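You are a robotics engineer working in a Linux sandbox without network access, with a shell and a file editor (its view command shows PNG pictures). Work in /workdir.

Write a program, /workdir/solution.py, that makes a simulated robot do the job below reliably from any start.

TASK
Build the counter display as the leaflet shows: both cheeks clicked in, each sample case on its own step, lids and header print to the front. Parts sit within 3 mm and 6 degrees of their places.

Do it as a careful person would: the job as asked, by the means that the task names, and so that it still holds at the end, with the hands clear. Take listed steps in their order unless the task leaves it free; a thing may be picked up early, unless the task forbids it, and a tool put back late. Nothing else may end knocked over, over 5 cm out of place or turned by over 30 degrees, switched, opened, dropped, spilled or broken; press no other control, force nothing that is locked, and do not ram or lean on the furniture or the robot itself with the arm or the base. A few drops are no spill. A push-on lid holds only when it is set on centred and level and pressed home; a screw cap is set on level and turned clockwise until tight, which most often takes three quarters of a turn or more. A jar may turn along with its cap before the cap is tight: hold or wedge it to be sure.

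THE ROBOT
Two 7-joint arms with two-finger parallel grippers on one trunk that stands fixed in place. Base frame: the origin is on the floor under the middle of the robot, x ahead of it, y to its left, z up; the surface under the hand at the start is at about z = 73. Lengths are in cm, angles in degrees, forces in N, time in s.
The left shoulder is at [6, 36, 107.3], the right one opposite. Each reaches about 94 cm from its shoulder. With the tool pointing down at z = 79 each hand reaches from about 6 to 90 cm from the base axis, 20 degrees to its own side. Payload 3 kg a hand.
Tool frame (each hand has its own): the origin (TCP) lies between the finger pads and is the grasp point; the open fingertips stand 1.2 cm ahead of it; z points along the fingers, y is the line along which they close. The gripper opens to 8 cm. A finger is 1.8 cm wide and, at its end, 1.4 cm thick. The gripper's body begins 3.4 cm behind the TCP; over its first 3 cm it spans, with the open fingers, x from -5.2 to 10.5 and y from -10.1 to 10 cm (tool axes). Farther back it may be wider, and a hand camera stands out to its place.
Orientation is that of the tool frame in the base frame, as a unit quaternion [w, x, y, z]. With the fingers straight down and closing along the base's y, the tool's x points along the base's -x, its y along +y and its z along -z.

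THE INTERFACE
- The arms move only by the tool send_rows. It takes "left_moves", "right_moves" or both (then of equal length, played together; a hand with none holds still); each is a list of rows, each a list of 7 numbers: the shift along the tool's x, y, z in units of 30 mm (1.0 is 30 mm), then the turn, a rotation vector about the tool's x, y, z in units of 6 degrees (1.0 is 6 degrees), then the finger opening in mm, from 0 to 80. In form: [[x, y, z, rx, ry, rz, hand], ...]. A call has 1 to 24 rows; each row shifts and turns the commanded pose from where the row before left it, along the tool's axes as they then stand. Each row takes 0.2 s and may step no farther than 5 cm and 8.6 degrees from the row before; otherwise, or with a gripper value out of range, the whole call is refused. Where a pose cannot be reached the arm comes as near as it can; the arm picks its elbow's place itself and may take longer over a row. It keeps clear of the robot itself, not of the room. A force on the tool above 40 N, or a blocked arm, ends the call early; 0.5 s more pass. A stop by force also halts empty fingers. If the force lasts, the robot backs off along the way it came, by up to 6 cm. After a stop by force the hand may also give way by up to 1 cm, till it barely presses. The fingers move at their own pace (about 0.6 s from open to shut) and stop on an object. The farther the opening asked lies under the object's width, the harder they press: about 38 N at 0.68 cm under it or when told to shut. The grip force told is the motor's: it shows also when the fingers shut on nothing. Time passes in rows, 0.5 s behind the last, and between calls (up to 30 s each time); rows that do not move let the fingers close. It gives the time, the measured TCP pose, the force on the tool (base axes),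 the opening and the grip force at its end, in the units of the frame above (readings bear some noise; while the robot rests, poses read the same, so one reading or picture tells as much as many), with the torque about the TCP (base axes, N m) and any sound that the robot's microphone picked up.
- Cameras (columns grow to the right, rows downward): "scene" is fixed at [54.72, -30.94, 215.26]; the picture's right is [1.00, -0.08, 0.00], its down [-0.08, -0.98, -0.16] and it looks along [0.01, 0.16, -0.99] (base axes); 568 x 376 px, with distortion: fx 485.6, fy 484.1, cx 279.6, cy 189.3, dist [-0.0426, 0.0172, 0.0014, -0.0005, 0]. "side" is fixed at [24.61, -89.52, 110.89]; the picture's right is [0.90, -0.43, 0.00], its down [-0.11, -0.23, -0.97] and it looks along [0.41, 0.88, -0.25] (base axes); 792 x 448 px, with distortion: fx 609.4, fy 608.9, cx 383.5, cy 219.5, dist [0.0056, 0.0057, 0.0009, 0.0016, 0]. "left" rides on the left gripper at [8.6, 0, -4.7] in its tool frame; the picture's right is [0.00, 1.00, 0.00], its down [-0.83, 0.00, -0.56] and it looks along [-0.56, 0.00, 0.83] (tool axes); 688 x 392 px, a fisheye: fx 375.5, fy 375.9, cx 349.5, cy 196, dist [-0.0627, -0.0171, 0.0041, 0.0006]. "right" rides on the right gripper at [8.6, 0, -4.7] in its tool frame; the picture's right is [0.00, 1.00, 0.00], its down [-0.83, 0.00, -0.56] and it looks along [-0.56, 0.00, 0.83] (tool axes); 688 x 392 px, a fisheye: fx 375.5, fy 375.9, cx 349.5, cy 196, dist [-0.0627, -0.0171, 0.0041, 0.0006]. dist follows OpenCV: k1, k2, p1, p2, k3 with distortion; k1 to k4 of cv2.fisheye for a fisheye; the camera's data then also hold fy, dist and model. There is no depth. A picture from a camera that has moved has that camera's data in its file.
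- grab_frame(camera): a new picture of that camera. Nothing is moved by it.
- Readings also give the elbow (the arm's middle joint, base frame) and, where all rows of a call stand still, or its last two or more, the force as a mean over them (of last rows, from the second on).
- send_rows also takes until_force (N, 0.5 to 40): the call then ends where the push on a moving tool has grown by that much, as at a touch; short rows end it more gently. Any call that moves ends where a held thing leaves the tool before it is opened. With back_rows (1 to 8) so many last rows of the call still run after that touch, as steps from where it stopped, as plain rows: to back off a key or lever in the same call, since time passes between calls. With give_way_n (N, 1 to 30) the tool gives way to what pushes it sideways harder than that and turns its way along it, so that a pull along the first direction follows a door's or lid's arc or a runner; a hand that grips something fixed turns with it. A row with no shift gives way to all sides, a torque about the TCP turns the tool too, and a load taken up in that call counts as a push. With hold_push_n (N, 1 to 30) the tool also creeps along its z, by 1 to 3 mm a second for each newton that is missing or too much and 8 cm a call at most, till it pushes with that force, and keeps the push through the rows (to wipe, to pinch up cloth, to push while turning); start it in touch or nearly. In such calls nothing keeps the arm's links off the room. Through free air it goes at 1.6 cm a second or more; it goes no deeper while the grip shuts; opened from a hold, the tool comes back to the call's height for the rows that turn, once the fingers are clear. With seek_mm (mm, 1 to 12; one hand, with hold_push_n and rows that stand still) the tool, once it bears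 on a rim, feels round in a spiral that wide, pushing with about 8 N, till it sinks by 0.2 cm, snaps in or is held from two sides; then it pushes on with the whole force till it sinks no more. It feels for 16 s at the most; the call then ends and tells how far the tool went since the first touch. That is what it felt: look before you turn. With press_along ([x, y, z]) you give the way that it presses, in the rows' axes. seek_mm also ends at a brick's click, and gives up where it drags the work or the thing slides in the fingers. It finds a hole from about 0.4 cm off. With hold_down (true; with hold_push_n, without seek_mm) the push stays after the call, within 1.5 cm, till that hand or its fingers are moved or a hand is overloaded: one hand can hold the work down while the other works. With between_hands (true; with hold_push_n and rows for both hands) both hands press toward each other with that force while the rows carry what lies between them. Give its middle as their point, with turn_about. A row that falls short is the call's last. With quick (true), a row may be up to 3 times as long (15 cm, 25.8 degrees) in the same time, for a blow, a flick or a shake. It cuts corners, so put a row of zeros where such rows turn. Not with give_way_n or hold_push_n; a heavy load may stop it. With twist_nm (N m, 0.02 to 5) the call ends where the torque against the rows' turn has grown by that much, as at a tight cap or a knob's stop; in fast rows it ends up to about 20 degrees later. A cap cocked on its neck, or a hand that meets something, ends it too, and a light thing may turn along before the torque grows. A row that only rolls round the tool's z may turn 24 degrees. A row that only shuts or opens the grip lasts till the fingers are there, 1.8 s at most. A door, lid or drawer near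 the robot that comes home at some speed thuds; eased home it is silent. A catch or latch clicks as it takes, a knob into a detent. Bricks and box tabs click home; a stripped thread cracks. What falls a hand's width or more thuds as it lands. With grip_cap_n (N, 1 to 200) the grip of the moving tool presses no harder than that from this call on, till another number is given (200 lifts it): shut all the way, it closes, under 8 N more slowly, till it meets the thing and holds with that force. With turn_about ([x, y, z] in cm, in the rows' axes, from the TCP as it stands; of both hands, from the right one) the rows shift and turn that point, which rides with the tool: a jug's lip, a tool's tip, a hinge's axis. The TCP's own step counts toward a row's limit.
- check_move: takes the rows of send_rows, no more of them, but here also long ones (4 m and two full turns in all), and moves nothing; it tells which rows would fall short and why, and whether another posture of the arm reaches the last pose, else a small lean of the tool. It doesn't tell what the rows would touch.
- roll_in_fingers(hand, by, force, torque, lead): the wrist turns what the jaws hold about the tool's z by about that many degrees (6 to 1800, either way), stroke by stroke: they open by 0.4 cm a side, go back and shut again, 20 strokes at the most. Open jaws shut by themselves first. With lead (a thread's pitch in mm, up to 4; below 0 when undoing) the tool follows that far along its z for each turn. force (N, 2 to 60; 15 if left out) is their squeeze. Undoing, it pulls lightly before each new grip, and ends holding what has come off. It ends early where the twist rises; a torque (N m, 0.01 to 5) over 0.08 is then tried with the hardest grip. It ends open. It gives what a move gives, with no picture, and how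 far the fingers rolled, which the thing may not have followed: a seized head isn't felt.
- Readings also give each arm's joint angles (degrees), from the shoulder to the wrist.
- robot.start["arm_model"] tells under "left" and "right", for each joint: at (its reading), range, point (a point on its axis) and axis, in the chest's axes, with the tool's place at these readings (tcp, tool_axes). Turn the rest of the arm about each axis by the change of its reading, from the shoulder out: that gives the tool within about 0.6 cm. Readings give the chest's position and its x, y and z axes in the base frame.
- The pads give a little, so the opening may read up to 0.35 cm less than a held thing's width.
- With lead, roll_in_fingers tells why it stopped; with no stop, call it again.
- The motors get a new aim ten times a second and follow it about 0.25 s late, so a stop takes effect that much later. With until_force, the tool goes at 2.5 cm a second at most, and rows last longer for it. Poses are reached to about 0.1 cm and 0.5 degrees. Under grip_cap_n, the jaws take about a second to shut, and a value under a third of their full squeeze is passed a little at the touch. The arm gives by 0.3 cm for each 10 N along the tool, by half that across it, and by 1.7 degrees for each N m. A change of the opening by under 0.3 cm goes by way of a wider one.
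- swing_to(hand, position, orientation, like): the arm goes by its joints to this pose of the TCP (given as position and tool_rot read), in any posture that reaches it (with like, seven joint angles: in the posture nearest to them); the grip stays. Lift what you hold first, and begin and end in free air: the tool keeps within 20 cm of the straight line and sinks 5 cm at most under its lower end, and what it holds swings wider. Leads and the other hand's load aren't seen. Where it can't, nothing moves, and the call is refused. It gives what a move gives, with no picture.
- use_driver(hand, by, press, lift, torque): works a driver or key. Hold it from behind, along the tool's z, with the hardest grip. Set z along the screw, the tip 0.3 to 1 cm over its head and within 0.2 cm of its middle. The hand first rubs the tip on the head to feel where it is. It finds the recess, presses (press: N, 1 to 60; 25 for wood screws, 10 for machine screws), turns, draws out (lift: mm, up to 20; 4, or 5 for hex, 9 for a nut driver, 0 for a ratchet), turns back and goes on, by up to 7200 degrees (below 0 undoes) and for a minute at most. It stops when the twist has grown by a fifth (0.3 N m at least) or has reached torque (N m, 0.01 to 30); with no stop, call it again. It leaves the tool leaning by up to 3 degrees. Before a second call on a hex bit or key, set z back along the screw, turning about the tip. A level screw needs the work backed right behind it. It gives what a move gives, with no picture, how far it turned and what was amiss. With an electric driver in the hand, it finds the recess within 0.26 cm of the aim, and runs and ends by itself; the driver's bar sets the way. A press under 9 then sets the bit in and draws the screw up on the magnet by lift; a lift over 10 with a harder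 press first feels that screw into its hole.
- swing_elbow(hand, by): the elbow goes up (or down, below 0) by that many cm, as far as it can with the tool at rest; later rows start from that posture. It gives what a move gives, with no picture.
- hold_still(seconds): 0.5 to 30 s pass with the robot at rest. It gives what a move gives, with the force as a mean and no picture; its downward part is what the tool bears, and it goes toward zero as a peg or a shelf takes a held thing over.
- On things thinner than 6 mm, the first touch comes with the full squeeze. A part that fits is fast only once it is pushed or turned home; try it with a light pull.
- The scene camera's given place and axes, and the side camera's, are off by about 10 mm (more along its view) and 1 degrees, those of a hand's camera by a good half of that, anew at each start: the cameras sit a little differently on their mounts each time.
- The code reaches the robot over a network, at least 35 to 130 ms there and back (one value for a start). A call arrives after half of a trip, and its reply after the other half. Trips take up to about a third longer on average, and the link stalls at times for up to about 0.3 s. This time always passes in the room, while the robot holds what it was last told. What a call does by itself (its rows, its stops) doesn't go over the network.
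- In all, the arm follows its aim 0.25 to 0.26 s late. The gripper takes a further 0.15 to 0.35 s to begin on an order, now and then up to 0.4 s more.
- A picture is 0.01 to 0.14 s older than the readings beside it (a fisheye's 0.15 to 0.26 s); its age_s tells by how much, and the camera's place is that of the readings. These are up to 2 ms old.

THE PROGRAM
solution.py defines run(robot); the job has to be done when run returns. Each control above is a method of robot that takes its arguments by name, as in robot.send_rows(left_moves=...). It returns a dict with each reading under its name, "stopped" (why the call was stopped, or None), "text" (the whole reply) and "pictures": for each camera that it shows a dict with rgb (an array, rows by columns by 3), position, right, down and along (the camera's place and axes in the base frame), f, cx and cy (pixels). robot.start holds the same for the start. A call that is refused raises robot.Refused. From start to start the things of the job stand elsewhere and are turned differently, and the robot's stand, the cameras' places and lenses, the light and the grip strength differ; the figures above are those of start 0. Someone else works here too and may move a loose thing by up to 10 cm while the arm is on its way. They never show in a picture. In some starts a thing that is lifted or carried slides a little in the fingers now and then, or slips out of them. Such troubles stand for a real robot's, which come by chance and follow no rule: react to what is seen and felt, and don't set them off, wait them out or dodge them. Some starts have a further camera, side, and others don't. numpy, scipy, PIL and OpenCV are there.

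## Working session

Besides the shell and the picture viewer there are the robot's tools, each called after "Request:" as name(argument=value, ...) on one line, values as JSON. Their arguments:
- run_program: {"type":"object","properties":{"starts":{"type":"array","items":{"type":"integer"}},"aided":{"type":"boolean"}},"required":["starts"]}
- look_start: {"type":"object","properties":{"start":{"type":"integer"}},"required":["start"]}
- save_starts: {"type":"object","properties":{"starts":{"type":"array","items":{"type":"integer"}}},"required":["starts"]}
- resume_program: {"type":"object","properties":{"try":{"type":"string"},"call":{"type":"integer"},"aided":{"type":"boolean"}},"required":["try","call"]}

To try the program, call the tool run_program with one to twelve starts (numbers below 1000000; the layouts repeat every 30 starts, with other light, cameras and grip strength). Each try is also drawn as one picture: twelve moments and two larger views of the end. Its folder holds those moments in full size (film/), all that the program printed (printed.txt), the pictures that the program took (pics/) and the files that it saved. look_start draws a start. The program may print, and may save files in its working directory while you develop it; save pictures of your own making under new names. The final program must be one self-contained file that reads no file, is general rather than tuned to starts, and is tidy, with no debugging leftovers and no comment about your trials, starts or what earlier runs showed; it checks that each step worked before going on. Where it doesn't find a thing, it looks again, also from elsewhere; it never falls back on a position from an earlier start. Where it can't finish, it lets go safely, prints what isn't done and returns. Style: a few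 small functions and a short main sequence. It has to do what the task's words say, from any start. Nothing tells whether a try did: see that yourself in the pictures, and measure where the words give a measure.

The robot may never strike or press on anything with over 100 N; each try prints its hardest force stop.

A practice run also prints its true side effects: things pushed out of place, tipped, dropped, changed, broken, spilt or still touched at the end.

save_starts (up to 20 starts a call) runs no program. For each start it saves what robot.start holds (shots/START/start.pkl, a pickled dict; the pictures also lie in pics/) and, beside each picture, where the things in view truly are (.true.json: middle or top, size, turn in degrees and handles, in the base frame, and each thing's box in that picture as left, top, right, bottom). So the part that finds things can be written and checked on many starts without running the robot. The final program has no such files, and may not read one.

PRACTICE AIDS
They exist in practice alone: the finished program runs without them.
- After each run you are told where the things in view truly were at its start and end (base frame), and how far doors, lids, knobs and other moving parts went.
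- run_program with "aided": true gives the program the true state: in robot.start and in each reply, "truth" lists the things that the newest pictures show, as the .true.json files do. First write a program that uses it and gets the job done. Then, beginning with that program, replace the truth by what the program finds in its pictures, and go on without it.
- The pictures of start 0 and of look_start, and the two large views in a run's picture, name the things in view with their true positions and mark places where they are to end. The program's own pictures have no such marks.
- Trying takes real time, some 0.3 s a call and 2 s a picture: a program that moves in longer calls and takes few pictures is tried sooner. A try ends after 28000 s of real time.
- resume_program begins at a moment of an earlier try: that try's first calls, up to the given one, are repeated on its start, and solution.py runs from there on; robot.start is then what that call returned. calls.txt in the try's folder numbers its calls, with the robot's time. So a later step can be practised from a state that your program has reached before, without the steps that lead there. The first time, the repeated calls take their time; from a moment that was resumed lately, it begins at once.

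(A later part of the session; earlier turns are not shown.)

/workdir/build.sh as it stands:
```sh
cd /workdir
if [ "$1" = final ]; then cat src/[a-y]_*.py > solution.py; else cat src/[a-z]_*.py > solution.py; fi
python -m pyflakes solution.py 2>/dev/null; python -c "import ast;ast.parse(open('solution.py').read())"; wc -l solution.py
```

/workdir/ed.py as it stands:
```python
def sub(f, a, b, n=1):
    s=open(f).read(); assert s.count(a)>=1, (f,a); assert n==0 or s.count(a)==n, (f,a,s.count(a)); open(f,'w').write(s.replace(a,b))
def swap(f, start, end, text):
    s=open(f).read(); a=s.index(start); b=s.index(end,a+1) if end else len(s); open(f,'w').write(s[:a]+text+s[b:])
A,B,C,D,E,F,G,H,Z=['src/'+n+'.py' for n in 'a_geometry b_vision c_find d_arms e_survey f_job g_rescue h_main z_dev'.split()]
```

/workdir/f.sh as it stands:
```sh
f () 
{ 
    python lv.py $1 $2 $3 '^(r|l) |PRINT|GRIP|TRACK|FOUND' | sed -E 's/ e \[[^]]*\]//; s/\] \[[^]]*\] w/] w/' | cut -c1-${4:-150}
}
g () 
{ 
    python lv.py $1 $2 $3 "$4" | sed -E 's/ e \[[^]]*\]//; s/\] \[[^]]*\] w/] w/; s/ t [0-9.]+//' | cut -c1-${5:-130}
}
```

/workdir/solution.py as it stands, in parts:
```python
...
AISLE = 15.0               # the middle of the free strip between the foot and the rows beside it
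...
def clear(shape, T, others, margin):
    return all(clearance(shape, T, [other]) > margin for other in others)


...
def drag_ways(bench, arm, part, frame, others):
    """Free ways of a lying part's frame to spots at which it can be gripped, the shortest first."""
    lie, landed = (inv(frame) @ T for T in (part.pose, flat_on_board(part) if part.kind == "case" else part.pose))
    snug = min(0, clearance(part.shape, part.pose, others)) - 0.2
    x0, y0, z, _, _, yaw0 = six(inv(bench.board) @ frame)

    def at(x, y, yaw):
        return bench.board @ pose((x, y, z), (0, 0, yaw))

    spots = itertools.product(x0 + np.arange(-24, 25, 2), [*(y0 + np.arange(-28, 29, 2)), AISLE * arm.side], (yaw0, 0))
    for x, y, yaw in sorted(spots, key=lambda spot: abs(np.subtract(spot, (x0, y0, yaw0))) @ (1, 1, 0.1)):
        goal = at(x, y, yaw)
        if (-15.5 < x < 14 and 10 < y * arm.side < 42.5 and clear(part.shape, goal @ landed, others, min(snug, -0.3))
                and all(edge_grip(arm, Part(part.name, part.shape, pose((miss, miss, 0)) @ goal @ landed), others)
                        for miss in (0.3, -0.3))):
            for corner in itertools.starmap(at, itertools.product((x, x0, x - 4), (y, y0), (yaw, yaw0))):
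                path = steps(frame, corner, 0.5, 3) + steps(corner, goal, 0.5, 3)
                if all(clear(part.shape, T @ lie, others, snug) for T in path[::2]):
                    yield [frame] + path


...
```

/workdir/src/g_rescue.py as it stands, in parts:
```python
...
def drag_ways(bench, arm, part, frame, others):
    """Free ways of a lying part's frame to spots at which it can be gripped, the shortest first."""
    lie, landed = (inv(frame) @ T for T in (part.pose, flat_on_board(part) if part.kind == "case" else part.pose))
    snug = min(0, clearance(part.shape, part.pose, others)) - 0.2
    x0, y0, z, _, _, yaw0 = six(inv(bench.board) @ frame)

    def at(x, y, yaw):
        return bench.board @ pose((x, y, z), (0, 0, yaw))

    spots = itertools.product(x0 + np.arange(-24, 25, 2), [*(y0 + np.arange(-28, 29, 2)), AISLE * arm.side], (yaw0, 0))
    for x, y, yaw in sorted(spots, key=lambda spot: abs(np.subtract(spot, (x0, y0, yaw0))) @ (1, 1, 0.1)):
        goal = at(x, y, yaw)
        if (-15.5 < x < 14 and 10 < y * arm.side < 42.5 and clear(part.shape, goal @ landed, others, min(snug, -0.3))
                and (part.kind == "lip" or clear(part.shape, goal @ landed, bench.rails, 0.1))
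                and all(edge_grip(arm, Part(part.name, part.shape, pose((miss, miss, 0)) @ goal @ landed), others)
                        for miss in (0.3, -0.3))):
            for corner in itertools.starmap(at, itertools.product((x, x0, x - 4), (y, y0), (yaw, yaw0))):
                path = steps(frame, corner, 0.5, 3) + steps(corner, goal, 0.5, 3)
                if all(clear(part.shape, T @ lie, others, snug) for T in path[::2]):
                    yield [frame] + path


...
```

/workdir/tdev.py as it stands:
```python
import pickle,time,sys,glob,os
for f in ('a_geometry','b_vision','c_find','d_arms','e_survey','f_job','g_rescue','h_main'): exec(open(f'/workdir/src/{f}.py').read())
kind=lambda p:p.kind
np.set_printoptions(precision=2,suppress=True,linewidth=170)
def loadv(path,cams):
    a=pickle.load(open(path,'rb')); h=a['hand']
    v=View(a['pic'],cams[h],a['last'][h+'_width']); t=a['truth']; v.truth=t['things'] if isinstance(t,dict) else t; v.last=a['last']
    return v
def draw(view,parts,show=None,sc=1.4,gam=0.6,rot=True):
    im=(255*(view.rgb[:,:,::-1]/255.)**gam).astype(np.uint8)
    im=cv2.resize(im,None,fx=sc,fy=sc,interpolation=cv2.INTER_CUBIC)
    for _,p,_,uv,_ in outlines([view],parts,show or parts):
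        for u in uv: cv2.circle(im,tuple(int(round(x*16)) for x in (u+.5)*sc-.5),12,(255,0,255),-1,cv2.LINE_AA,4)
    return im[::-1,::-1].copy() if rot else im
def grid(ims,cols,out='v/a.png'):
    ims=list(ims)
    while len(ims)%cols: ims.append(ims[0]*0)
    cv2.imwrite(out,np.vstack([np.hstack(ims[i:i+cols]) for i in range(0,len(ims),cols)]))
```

View /workdir/v/a.png

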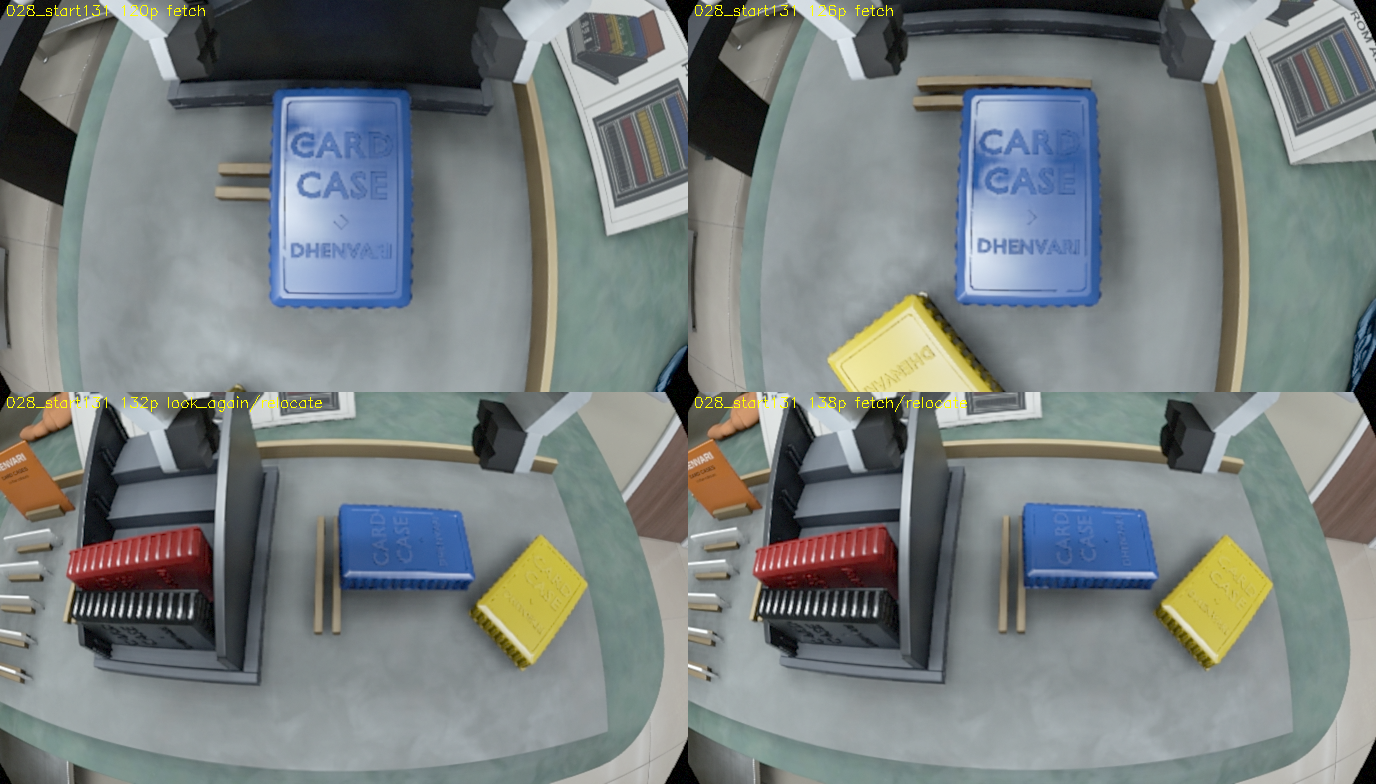

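```bash
cd /workdir && python - <<'EOF'
from ed import *
sub(G, """    spots = itertools.product(x0 + np.arange(-24, 25, 2), [*(y0 + np.arange(-28, 29, 2)), AISLE * arm.side], (yaw0, 0))
    for x, y, yaw in sorted(spots, key=lambda spot: abs(np.subtract(spot, (x0, y0, yaw0))) @ (1, 1, 0.1)):
""", """    spots = itertools.product(x0 + np.arange(-24, 25, 2), [*(y0 + np.arange(-28, 29, 2)), AISLE * arm.side], (yaw0, 0))
    spots = sorted(spots, key=lambda spot: abs(np.subtract(spot, (x0, y0, yaw0))) @ (1, 1, 0.1))
    for margin, (x, y, yaw) in itertools.product((0.45, 0.1) if part.kind == "case" else (-1,), spots):
""")
sub(G, """                and (part.kind == "lip" or clear(part.shape, goal @ landed, bench.rails, 0.1))
""", """                and clear(part.shape, goal @ landed, bench.rails, margin)
""")
EOF
export OMP_NUM_THREADS=1; timeout 400 python t64.py 52 26 45 35 41 2>&1 | cut -c1-200; sh build.sh; awk 'length>130' solution.py | grep -v "log(\|pickle\|return '/'" | wc -l
```

```text
52 black case [  4.62 -15.23   2.37   2.23] drag 34 [-11.38 -15.23   1.25   2.23] grip 8.0 [-14.09 -15.34   2.   -87.77] cpu 11
26 black case [  -7.52  -18.13    2.36 -131.54] drag 27 [-11.52 -15.     1.25 180.  ] grip 8.0 [-14.23 -15.     2.   -90.  ] cpu 0
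45 black case [  -5.14  -18.49    2.33 -153.24] drag 51 [ -3.14 -40.49   1.25 180.  ] grip 8.0 [ -0.42 -40.49   2.   -90.  ] cpu 3
35 white lip [ 1.98 31.05  1.45 -4.4 ] drag 7 [-0.02 31.05  1.45 -4.4 ] grip 5.6 [  0.36  36.03   1.86 -94.4 ] cpu 0
41 white lip [-7.21 27.14  0.96 -0.04] drag 8 [-9.21 25.14  0.96 -0.04] grip 5.2 [-9.21 19.54  1.3  89.96] cpu 1
1690 solution.py
5
```

```bash
cd /workdir && ls runs/028_start131 | grep -v "^p[0-9]"; tail -5 runs/028_start131/calls.txt; ls runs/028_start131/film | head -20
```

```text
calls.txt
end.pkl
film
film.png
log.txt
pics
printed.txt
solution.py
645 1370.4 s send_rows
646 1374.2 s send_rows
647 1375.1 s send_rows
648 1376.0 s send_rows
649 1376.1 s grab_frame
00_0s.png
01_38s.png
02_94s.png
03_135s.png
04_192s.png
05_302s.png
06_438s.png
07_689s.png
08_867s.png
09_1021s.png
10_1262s.png
11_1376s.png
```

Request:
run_program(starts=[1000,1001,1004,1005,1010,1013,1016,1018,1021,1024,1027,1029], aided=false)

```text
start 1000: the program ran to its end; ended at 1115 s after 574 calls; force stops 0; side effects: none; picture: runs/029_start1000/film.png
truly, at the start (base frame, cm): display lip middle [48.3, 23.0, 76.1], turned -90.0 degrees; display lip middle [52.9, 23.0, 76.1], turned -90.0 degrees; display lip middle [57.5, 23.0, 76.1], turned -90.0 degrees; display lip middle [62.1, 23.0, 76.1], turned -90.0 degrees; display lip middle [66.7, 23.0, 76.1], turned -90.0 degrees; black sample case middle [60.5, -32.5, 78.2], turned -88.0 degrees; red sample case middle [72.7, -32.8, 78.2], turned -92.0 degrees; yellow sample case middle [54.4, -32.2, 78.2], turned -88.0 degrees; green sample case middle [66.6, -32.4, 78.2], turned -92.0 degrees; blue sample case middle [48.3, -32.9, 78.2], turned -88.0 degrees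; header card middle [72.1, 23.0, 81.8], turned -90.0 degrees; left cheek middle [61.8, 9.8, 82.0], turned -90.0 degrees; right cheek middle [61.8, -18.8, 82.0], turned -90.0 degrees; stepped display foot middle [62.8, -4.5, 79.1], turned -90.0 degrees; display kit board middle [60.8, -4.5, 74.8], turned -90.0 degrees
truly, at the end (base frame, cm): display lip middle [68.1, -4.3, 85.9], turned -90.0 degrees; display lip middle [64.1, -4.3, 83.9], turned -90.0 degrees; display lip middle [60.1, -4.2, 81.9], turned -90.0 degrees; display lip middle [56.2, -4.3, 79.9], turned -90.0 degrees; display lip middle [52.2, -4.2, 77.9], turned -90.0 degrees; black sample case middle [54.2, -4.3, 80.0], turned -90.0 degrees; red sample case middle [58.2, -4.3, 82.0], turned -90.0 degrees; yellow sample case middle [62.1, -4.3, 84.0], turned -90.0 degrees; green sample case middle [66.0, -4.2, 86.0], turned -90.0 degrees; blue sample case middle [70.2, -4.2, 88.0], turned -90.0 degrees; header card middle [72.2, -4.2, 91.6], turned -90.0 degrees; left cheek middle [62.2, 2.5, 82.6], turned -90.0 degrees; right cheek middle [62.3, -11.1, 82.6], turned -89.0 degrees; reject base with a missing corner middle [32.0, 66.0, 86.1], turned 98.0 degrees
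t 1110.2 pics 96 cpu 171 | pic 96

start 1001: the simulator could not run this start; take another

start 1004: the program ran to its end; ended at 1236 s after 628 calls; force stops 0; side effects: none; picture: runs/029_start1004/film.png
truly, at the start (base frame, cm): display lip middle [38.3, 18.0, 76.1], turned -90.0 degrees; display lip middle [42.9, 18.0, 76.1], turned -90.0 degrees; display lip middle [47.5, 18.0, 76.1], turned -90.0 degrees; display lip middle [52.1, 18.0, 76.1], turned -90.0 degrees; display lip middle [56.7, 18.0, 76.1], turned -90.0 degrees; black sample case middle [50.5, -37.5, 78.2], turned -88.0 degrees; red sample case middle [62.7, -37.9, 78.2], turned -92.0 degrees; yellow sample case middle [44.4, -37.2, 78.2], turned -88.0 degrees; green sample case middle [56.6, -37.4, 78.2], turned -92.0 degrees; blue sample case middle [38.3, -37.9, 78.2], turned -88.0 degrees; header card middle [62.1, 18.0, 81.8], turned -90.0 degrees; left cheek middle [51.8, 4.8, 82.0], turned -90.0 degrees; right cheek middle [51.8, -23.8, 82.0], turned -90.0 degrees; stepped display foot middle [52.8, -9.5, 79.1], turned -90.0 degrees; display kit board middle [50.8, -9.5, 74.8], turned -90.0 degrees
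truly, at the end (base frame, cm): display lip middle [58.5, -9.3, 85.9], turned -90.0 degrees; display lip middle [54.5, -9.3, 83.9], turned -90.0 degrees; display lip middle [50.5, -9.3, 81.9], turned -90.0 degrees; display lip middle [46.5, -9.3, 79.9], turned -90.0 degrees; display lip middle [42.5, -9.3, 77.9], turned -90.0 degrees; black sample case middle [44.6, -9.4, 80.0], turned -90.0 degrees; red sample case middle [48.5, -9.3, 82.0], turned -90.0 degrees; yellow sample case middle [52.5, -9.2, 84.0], turned -90.0 degrees; green sample case middle [56.6, -9.4, 86.0], turned -90.0 degrees; blue sample case middle [60.6, -9.4, 88.0], turned -90.0 degrees; header card middle [62.4, -9.3, 91.6], turned -90.0 degrees; left cheek middle [52.5, -2.6, 82.6], turned -90.0 degrees; right cheek middle [52.5, -16.2, 82.6], turned -90.0 degrees; reject base with a missing corner middle [22.0, 61.0, 86.1], turned 98.0 degrees; open cardboard box middle [53.2, 80.7, 93.0], turned 0.0 degrees
t 1231.5 pics 102 cpu 189 | pic 102

start 1005: the program ran to its end; ended at 1874 s after 845 calls; force stops 0; side effects: none; picture: runs/029_start1005/film.png
truly, at the start (base frame, cm): display lip middle [38.3, 23.0, 76.1], turned -90.0 degrees; display lip middle [42.9, 23.0, 76.1], turned -90.0 degrees; display lip middle [47.5, 23.0, 76.1], turned -90.0 degrees; display lip middle [52.1, 23.0, 76.1], turned -90.0 degrees; display lip middle [56.7, 23.0, 76.1], turned -90.0 degrees; black sample case middle [50.5, -32.5, 78.2], turned -88.0 degrees; red sample case middle [62.7, -32.8, 78.2], turned -92.0 degrees; yellow sample case middle [44.4, -32.2, 78.2], turned -88.0 degrees; green sample case middle [56.6, -32.4, 78.2], turned -92.0 degrees; blue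 sample case middle [38.3, -32.9, 78.2], turned -88.0 degrees; header card middle [62.1, 23.0, 81.8], turned -90.0 degrees; left cheek middle [51.8, 9.8, 82.0], turned -90.0 degrees; right cheek middle [51.8, -18.8, 82.0], turned -90.0 degrees; leaflet middle [81.3, 8.0, 86.3], turned -90.0 degrees; stepped display foot middle [52.8, -4.5, 79.1], turned -90.0 degrees; display kit board middle [50.8, -4.5, 74.8], turned -90.0 degrees
truly, at the end (base frame, cm): display lip middle [50.4, -3.6, 85.7], turned -92.0 degrees; display lip middle [50.4, -3.6, 81.9], turned -92.0 degrees; display lip middle [46.4, -3.5, 83.7], turned -92.0 degrees; display lip middle [46.4, -3.5, 79.9], turned -92.0 degrees; display lip middle [42.4, -3.4, 77.9], turned -92.0 degrees; black sample case middle [50.5, -32.5, 78.2], turned -88.0 degrees; red sample case middle [62.7, -32.8, 78.2], turned -92.0 degrees; yellow sample case middle [44.4, -32.2, 78.2], turned -88.0 degrees; green sample case middle [56.6, -32.4, 78.2], turned -92.0 degrees; blue sample case middle [38.3, -32.9, 78.2], turned -88.0 degrees; header card middle [62.6, 15.3, 81.8], turned -90.0 degrees; left cheek middle [52.7, 3.1, 82.6], turned -92.0 degrees; right cheek middle [52.2, -10.4, 82.6], turned -92.0 degrees; reject base with a missing corner middle [22.0, 66.0, 86.1], turned 98.0 degrees
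the white lip is not to be seen in its place | pic 46
the white lip does not go in | pic 68
the white lip does not go in | pic 81
the white lip cannot be made out in the fingers | pic 101
the white lip is not to be seen in its place | pic 121
the white lip cannot be made out in the fingers | pic 139
the white lip is not to be seen in its place | pic 146
the fingers met something at the white lip | pic 150
the fingers met something at the white lip | pic 154
the fingers met something at the white lip | pic 158
the fingers met something at the white lip | pic 162
the fingers met something at the white lip | pic 166
Stopped: the white lip could not be put in.  Not in place: white lip, white lip, white lip, black case, red case, yellow case, green case, blue case, header | pic 166
t 1871.5 pics 166 cpu 285 | pic 166

start 1010: the program ran to its end; ended at 1041 s after 545 calls; force stops 0; side effects: none; picture: runs/029_start1010/film.png
truly, at the start (base frame, cm): display lip middle [58.3, 18.0, 76.1], turned -90.0 degrees; display lip middle [62.9, 18.0, 76.1], turned -90.0 degrees; display lip middle [67.5, 18.0, 76.1], turned -90.0 degrees; display lip middle [72.1, 18.0, 76.1], turned -90.0 degrees; display lip middle [76.7, 18.0, 76.1], turned -90.0 degrees; black sample case middle [70.5, -37.5, 78.2], turned -88.0 degrees; red sample case middle [82.7, -37.9, 78.2], turned -92.0 degrees; yellow sample case middle [64.4, -37.2, 78.2], turned -88.0 degrees; green sample case middle [76.6, -37.4, 78.2], turned -92.0 degrees; blue sample case middle [58.3, -37.9, 78.2], turned -88.0 degrees; header card middle [82.1, 18.0, 81.8], turned -90.0 degrees; left cheek middle [71.8, 4.8, 82.0], turned -90.0 degrees; right cheek middle [71.8, -23.8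, 82.0], turned -90.0 degrees; stepped display foot middle [72.8, -9.5, 79.1], turned -90.0 degrees; display kit board middle [70.8, -9.5, 74.8], turned -90.0 degrees
truly, at the end (base frame, cm): display lip middle [78.4, -9.6, 85.9], turned -90.0 degrees; display lip middle [74.5, -9.5, 83.9], turned -90.0 degrees; display lip middle [70.4, -9.6, 81.9], turned -90.0 degrees; display lip middle [66.4, -9.6, 79.9], turned -90.0 degrees; display lip middle [62.5, -9.5, 77.9], turned -90.0 degrees; black sample case middle [64.5, -9.5, 80.0], turned -90.0 degrees; red sample case middle [68.6, -9.6, 82.0], turned -90.0 degrees; yellow sample case middle [72.5, -9.5, 84.0], turned -90.0 degrees; green sample case middle [76.4, -9.5, 86.0], turned -90.0 degrees; blue sample case middle [80.5, -9.6, 88.0], turned -90.0 degrees; header card middle [82.4, -9.4, 91.6], turned -90.0 degrees; left cheek middle [72.4, -2.7, 82.6], turned -90.0 degrees; right cheek middle [72.5, -16.3, 82.6], turned -90.0 degrees; reject base with a missing corner middle [42.0, 61.0, 86.1], turned 98.0 degrees; ribbed case lid middle [27.0, 64.0, 86.4], turned -7.0 degrees; card case middle [27.0, 64.0, 86.1], turned -7.0 degrees
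t 1036.0 pics 92 cpu 172 | pic 92

start 1013: the program ran to its end; ended at 1385 s after 658 calls; force stops 0; side effects: none; picture: runs/029_start1013/film.png
truly, at the start (base frame, cm): display lip middle [58.3, 18.0, 76.1], turned -90.0 degrees; display lip middle [62.9, 18.0, 76.1], turned -90.0 degrees; display lip middle [67.5, 18.0, 76.1], turned -90.0 degrees; display lip middle [72.1, 18.0, 76.1], turned -90.0 degrees; display lip middle [76.7, 18.0, 76.1], turned -90.0 degrees; black sample case middle [70.2, -35.8, 78.2], turned 86.0 degrees; red sample case middle [82.7, -37.8, 78.2], turned -92.0 degrees; yellow sample case middle [63.8, -35.4, 78.2], turned 87.0 degrees; green sample case middle [76.6, -37.4, 78.2], turned -92.0 degrees; blue sample case middle [58.3, -37.9, 78.2], turned -88.0 degrees; header card middle [82.1, 18.0, 81.8], turned -90.0 degrees; left cheek middle [71.8, 4.8, 82.0], turned -90.0 degrees; right cheek middle [71.8, -23.8, 82.0], turned -90.0 degrees; stepped display foot middle [72.8, -9.5, 79.1], turned -90.0 degrees; display kit board middle [70.8, -9.5, 74.8], turned -90.0 degrees
truly, at the end (base frame, cm): display lip middle [78.5, -9.4, 85.9], turned -91.0 degrees; display lip middle [74.5, -9.3, 83.9], turned -91.0 degrees; display lip middle [70.5, -9.2, 81.9], turned -90.0 degrees; display lip middle [66.6, -9.2, 79.9], turned -91.0 degrees; display lip middle [62.6, -9.2, 77.9], turned -91.0 degrees; black sample case middle [64.6, -9.3, 80.0], turned -90.0 degrees; red sample case middle [68.6, -9.3, 82.0], turned -90.0 degrees; yellow sample case middle [72.5, -9.3, 84.0], turned -90.0 degrees; green sample case middle [76.5, -9.4, 86.0], turned -91.0 degrees; blue sample case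 middle [80.5, -9.4, 88.0], turned -91.0 degrees; header card middle [82.5, -9.3, 91.6], turned -91.0 degrees; left cheek middle [72.7, -2.5, 82.6], turned -91.0 degrees; right cheek middle [72.5, -16.1, 82.6], turned -91.0 degrees
the left cheek was not found | pic 12
the fingers missed the yellow case | pic 85
t 1380.2 pics 119 cpu 208 | pic 119

start 1016: the simulator could not run this start; take another

start 1018: the simulator could not run this start; take another

start 1021: the program ran to its end; ended at 1139 s after 601 calls; force stops 0; side effects: none; picture: runs/029_start1021/film.png
truly, at the start (base frame, cm): display lip middle [48.3, 28.0, 76.1], turned -90.0 degrees; display lip middle [52.9, 28.0, 76.1], turned -90.0 degrees; display lip middle [57.5, 28.0, 76.1], turned -90.0 degrees; display lip middle [62.1, 28.0, 76.1], turned -90.0 degrees; display lip middle [66.7, 28.0, 76.1], turned -90.0 degrees; black sample case middle [60.5, -27.5, 78.2], turned -88.0 degrees; red sample case middle [72.7, -27.8, 78.2], turned -92.0 degrees; yellow sample case middle [54.4, -27.2, 78.2], turned -88.0 degrees; green sample case middle [66.6, -27.4, 78.2], turned -92.0 degrees; blue sample case middle [48.3, -27.9, 78.2], turned -88.0 degrees; header card middle [72.1, 28.0, 81.8], turned -90.0 degrees; left cheek middle [61.8, 14.8, 82.0], turned -90.0 degrees; right cheek middle [61.8, -13.8, 82.0], turned -90.0 degrees; stepped display foot middle [62.8, 0.5, 79.1], turned -90.0 degrees; display kit board middle [60.8, 0.5, 74.8], turned -90.0 degrees; leaflet middle [93.9, -3.6, 86.3], turned -79.0 degrees
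truly, at the end (base frame, cm): display lip middle [68.4, 0.9, 85.9], turned -90.0 degrees; display lip middle [64.4, 0.9, 83.9], turned -90.0 degrees; display lip middle [60.4, 0.9, 81.9], turned -90.0 degrees; display lip middle [56.4, 0.9, 79.9], turned -90.0 degrees; display lip middle [52.4, 0.9, 77.9], turned -90.0 degrees; black sample case middle [54.6, 0.8, 80.0], turned -90.0 degrees; red sample case middle [58.5, 0.9, 82.0], turned -90.0 degrees; yellow sample case middle [62.5, 1.0, 84.0], turned -90.0 degrees; green sample case middle [66.5, 0.9, 86.0], turned -90.0 degrees; blue sample case middle [70.5, 1.0, 88.0], turned -89.0 degrees; header card middle [72.4, 1.0, 91.6], turned -90.0 degrees; left cheek middle [62.5, 7.7, 82.6], turned -90.0 degrees; right cheek middle [62.5, -5.9, 82.6], turned -90.0 degrees; reject base with a missing corner middle [32.0, 71.0, 86.1], turned 98.0 degrees
t 1133.8 pics 98 cpu 182 | pic 98

start 1024: the program ran to its end; ended at 1113 s after 568 calls; force stops 0; side effects: none; picture: runs/029_start1024/film.png
truly, at the start (base frame, cm): display lip middle [43.3, 28.0, 76.1], turned -90.0 degrees; display lip middle [47.9, 28.0, 76.1], turned -90.0 degrees; display lip middle [52.5, 28.0, 76.1], turned -90.0 degrees; display lip middle [57.1, 28.0, 76.1], turned -90.0 degrees; display lip middle [61.7, 28.0, 76.1], turned -90.0 degrees; black sample case middle [55.5, -27.5, 78.2], turned -88.0 degrees; red sample case middle [67.7, -27.9, 78.2], turned -92.0 degrees; yellow sample case middle [49.4, -27.2, 78.2], turned -88.0 degrees; green sample case middle [61.6, -27.4, 78.2], turned -92.0 degrees; blue sample case middle [43.3, -27.9, 78.2], turned -88.0 degrees; header card middle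 [67.1, 28.0, 81.8], turned -90.0 degrees; left cheek middle [56.8, 14.8, 82.0], turned -90.0 degrees; right cheek middle [56.8, -13.8, 82.0], turned -90.0 degrees; stepped display foot middle [57.8, 0.5, 79.1], turned -90.0 degrees; leaflet middle [87.0, 8.7, 86.3], turned -90.0 degrees; display kit board middle [55.8, 0.5, 74.8], turned -90.0 degrees
truly, at the end (base frame, cm): display lip middle [63.6, 0.6, 85.9], turned -90.0 degrees; display lip middle [59.6, 0.5, 83.9], turned -90.0 degrees; display lip middle [55.6, 0.6, 81.9], turned -90.0 degrees; display lip middle [51.6, 0.7, 79.9], turned -90.0 degrees; display lip middle [47.6, 0.6, 77.9], turned -90.0 degrees; black sample case middle [49.7, 0.6, 80.0], turned -90.0 degrees; red sample case middle [53.5, 0.6, 82.0], turned -91.0 degrees; yellow sample case middle [57.7, 0.5, 84.0], turned -90.0 degrees; green sample case middle [61.5, 0.6, 86.0], turned -90.0 degrees; blue sample case middle [65.6, 0.5, 88.0], turned -90.0 degrees; header card middle [67.6, 0.6, 91.6], turned -90.0 degrees; left cheek middle [57.6, 7.4, 82.6], turned -90.0 degrees; right cheek middle [57.6, -6.2, 82.6], turned -90.0 degrees; reject base with a missing corner middle [27.0, 71.0, 86.1], turned 98.0 degrees
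t 1107.1 pics 94 cpu 160 | pic 94

start 1027: the program ran to its end; ended at 748 s after 440 calls; force stops 0; side effects: none; picture: runs/029_start1027/film.png
truly, at the start (base frame, cm): display lip middle [58.3, 18.0, 76.1], turned -90.0 degrees; display lip middle [62.9, 18.0, 76.1], turned -90.0 degrees; display lip middle [67.5, 18.0, 76.1], turned -90.0 degrees; display lip middle [72.1, 18.0, 76.1], turned -90.0 degrees; display lip middle [76.7, 18.0, 76.1], turned -90.0 degrees; black sample case middle [70.5, -37.5, 78.2], turned -88.0 degrees; red sample case middle [82.7, -37.8, 78.2], turned -92.0 degrees; yellow sample case middle [65.3, -38.8, 78.2], turned 95.0 degrees; green sample case middle [76.6, -37.4, 78.2], turned -92.0 degrees; blue sample case middle [57.7, -36.3, 78.2], turned -76.0 degrees; header card middle [82.1, 18.0, 81.8], turned -90.0 degrees; left cheek middle [71.8, 4.8, 82.0], turned -90.0 degrees; right cheek middle [71.8, -23.8, 82.0], turned -90.0 degrees; stepped display foot middle [72.8, -9.5, 79.1], turned -90.0 degrees; display kit board middle [70.8, -9.5, 74.8], turned -90.0 degrees
truly, at the end (base frame, cm): display lip middle [58.3, 18.0, 76.1], turned -90.0 degrees; display lip middle [62.9, 18.0, 76.1], turned -90.0 degrees; display lip middle [74.9, -9.2, 81.9], turned -76.0 degrees; display lip middle [72.7, -9.8, 81.9], turned -85.0 degrees; display lip middle [65.3, -9.4, 77.9], turned -90.0 degrees; black sample case middle [70.5, -37.5, 78.2], turned -88.0 degrees; red sample case middle [82.7, -37.8, 78.2], turned -92.0 degrees; yellow sample case middle [65.3, -38.8, 78.2], turned 95.0 degrees; green sample case middle [76.6, -37.4, 78.2], turned -92.0 degrees; blue sample case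 middle [57.7, -36.3, 78.2], turned -76.0 degrees; header card middle [82.3, 10.4, 81.8], turned -89.0 degrees; left cheek middle [75.3, -2.4, 82.6], turned -90.0 degrees; right cheek middle [75.4, -16.8, 82.6], turned -90.0 degrees; reject base with a missing corner middle [42.0, 61.0, 86.1], turned 98.0 degrees; ribbed case lid middle [27.0, 64.0, 86.4], turned -7.0 degrees; card case middle [27.0, 64.0, 86.1], turned -7.0 degrees
the fingers met something at the white lip | pic 53
the fingers met something at the white lip | pic 73
the fingers met something at the white lip | pic 77
the fingers met something at the white lip | pic 81
the fingers met something at the white lip | pic 85
Stopped: the white lip could not be put in.  Not in place: white lip, white lip, white lip, black case, red case, yellow case, green case, blue case, header | pic 85
t 745.3 pics 85 cpu 137 | pic 85

start 1029: the program ran to its end; ended at 1170 s after 587 calls; force stops 0; side effects: none; picture: runs/029_start1029/film.png
truly, at the start (base frame, cm): display lip middle [48.3, 28.0, 76.1], turned -90.0 degrees; display lip middle [52.9, 28.0, 76.1], turned -90.0 degrees; display lip middle [57.5, 28.0, 76.1], turned -90.0 degrees; display lip middle [62.1, 28.0, 76.1], turned -90.0 degrees; display lip middle [66.7, 28.0, 76.1], turned -90.0 degrees; black sample case middle [60.5, -27.5, 78.2], turned -88.0 degrees; red sample case middle [72.7, -27.9, 78.2], turned -92.0 degrees; yellow sample case middle [54.4, -27.2, 78.2], turned -88.0 degrees; green sample case middle [66.1, -26.0, 78.2], turned 81.0 degrees; blue sample case middle [48.3, -27.9, 78.2], turned -88.0 degrees; header card middle [72.1, 28.0, 81.8], turned -90.0 degrees; left cheek middle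 [61.8, 14.8, 82.0], turned -90.0 degrees; right cheek middle [61.8, -13.8, 82.0], turned -90.0 degrees; stepped display foot middle [62.8, 0.5, 79.1], turned -90.0 degrees; display kit board middle [60.8, 0.5, 74.8], turned -90.0 degrees; leaflet middle [91.5, 6.6, 86.3], turned -87.0 degrees
truly, at the end (base frame, cm): display lip middle [68.9, 0.8, 85.9], turned -90.0 degrees; display lip middle [64.9, 0.8, 83.9], turned -90.0 degrees; display lip middle [60.8, 0.7, 81.9], turned -90.0 degrees; display lip middle [56.9, 0.8, 79.9], turned -90.0 degrees; display lip middle [52.9, 0.9, 77.9], turned -90.0 degrees; black sample case middle [54.9, 0.7, 80.0], turned -90.0 degrees; red sample case middle [59.0, 0.9, 82.0], turned -91.0 degrees; yellow sample case middle [62.8, 0.7, 84.0], turned -90.0 degrees; green sample case middle [66.9, 0.7, 86.0], turned -90.0 degrees; blue sample case middle [70.9, 0.6, 88.0], turned -90.0 degrees; header card middle [72.8, 0.8, 91.6], turned -90.0 degrees; left cheek middle [63.0, 7.6, 82.6], turned -90.0 degrees; right cheek middle [62.9, -6.0, 82.6], turned -90.0 degrees; reject base with a missing corner middle [32.0, 71.0, 86.1], turned 98.0 degrees
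t 1164.7 pics 96 cpu 188 | pic 96
```

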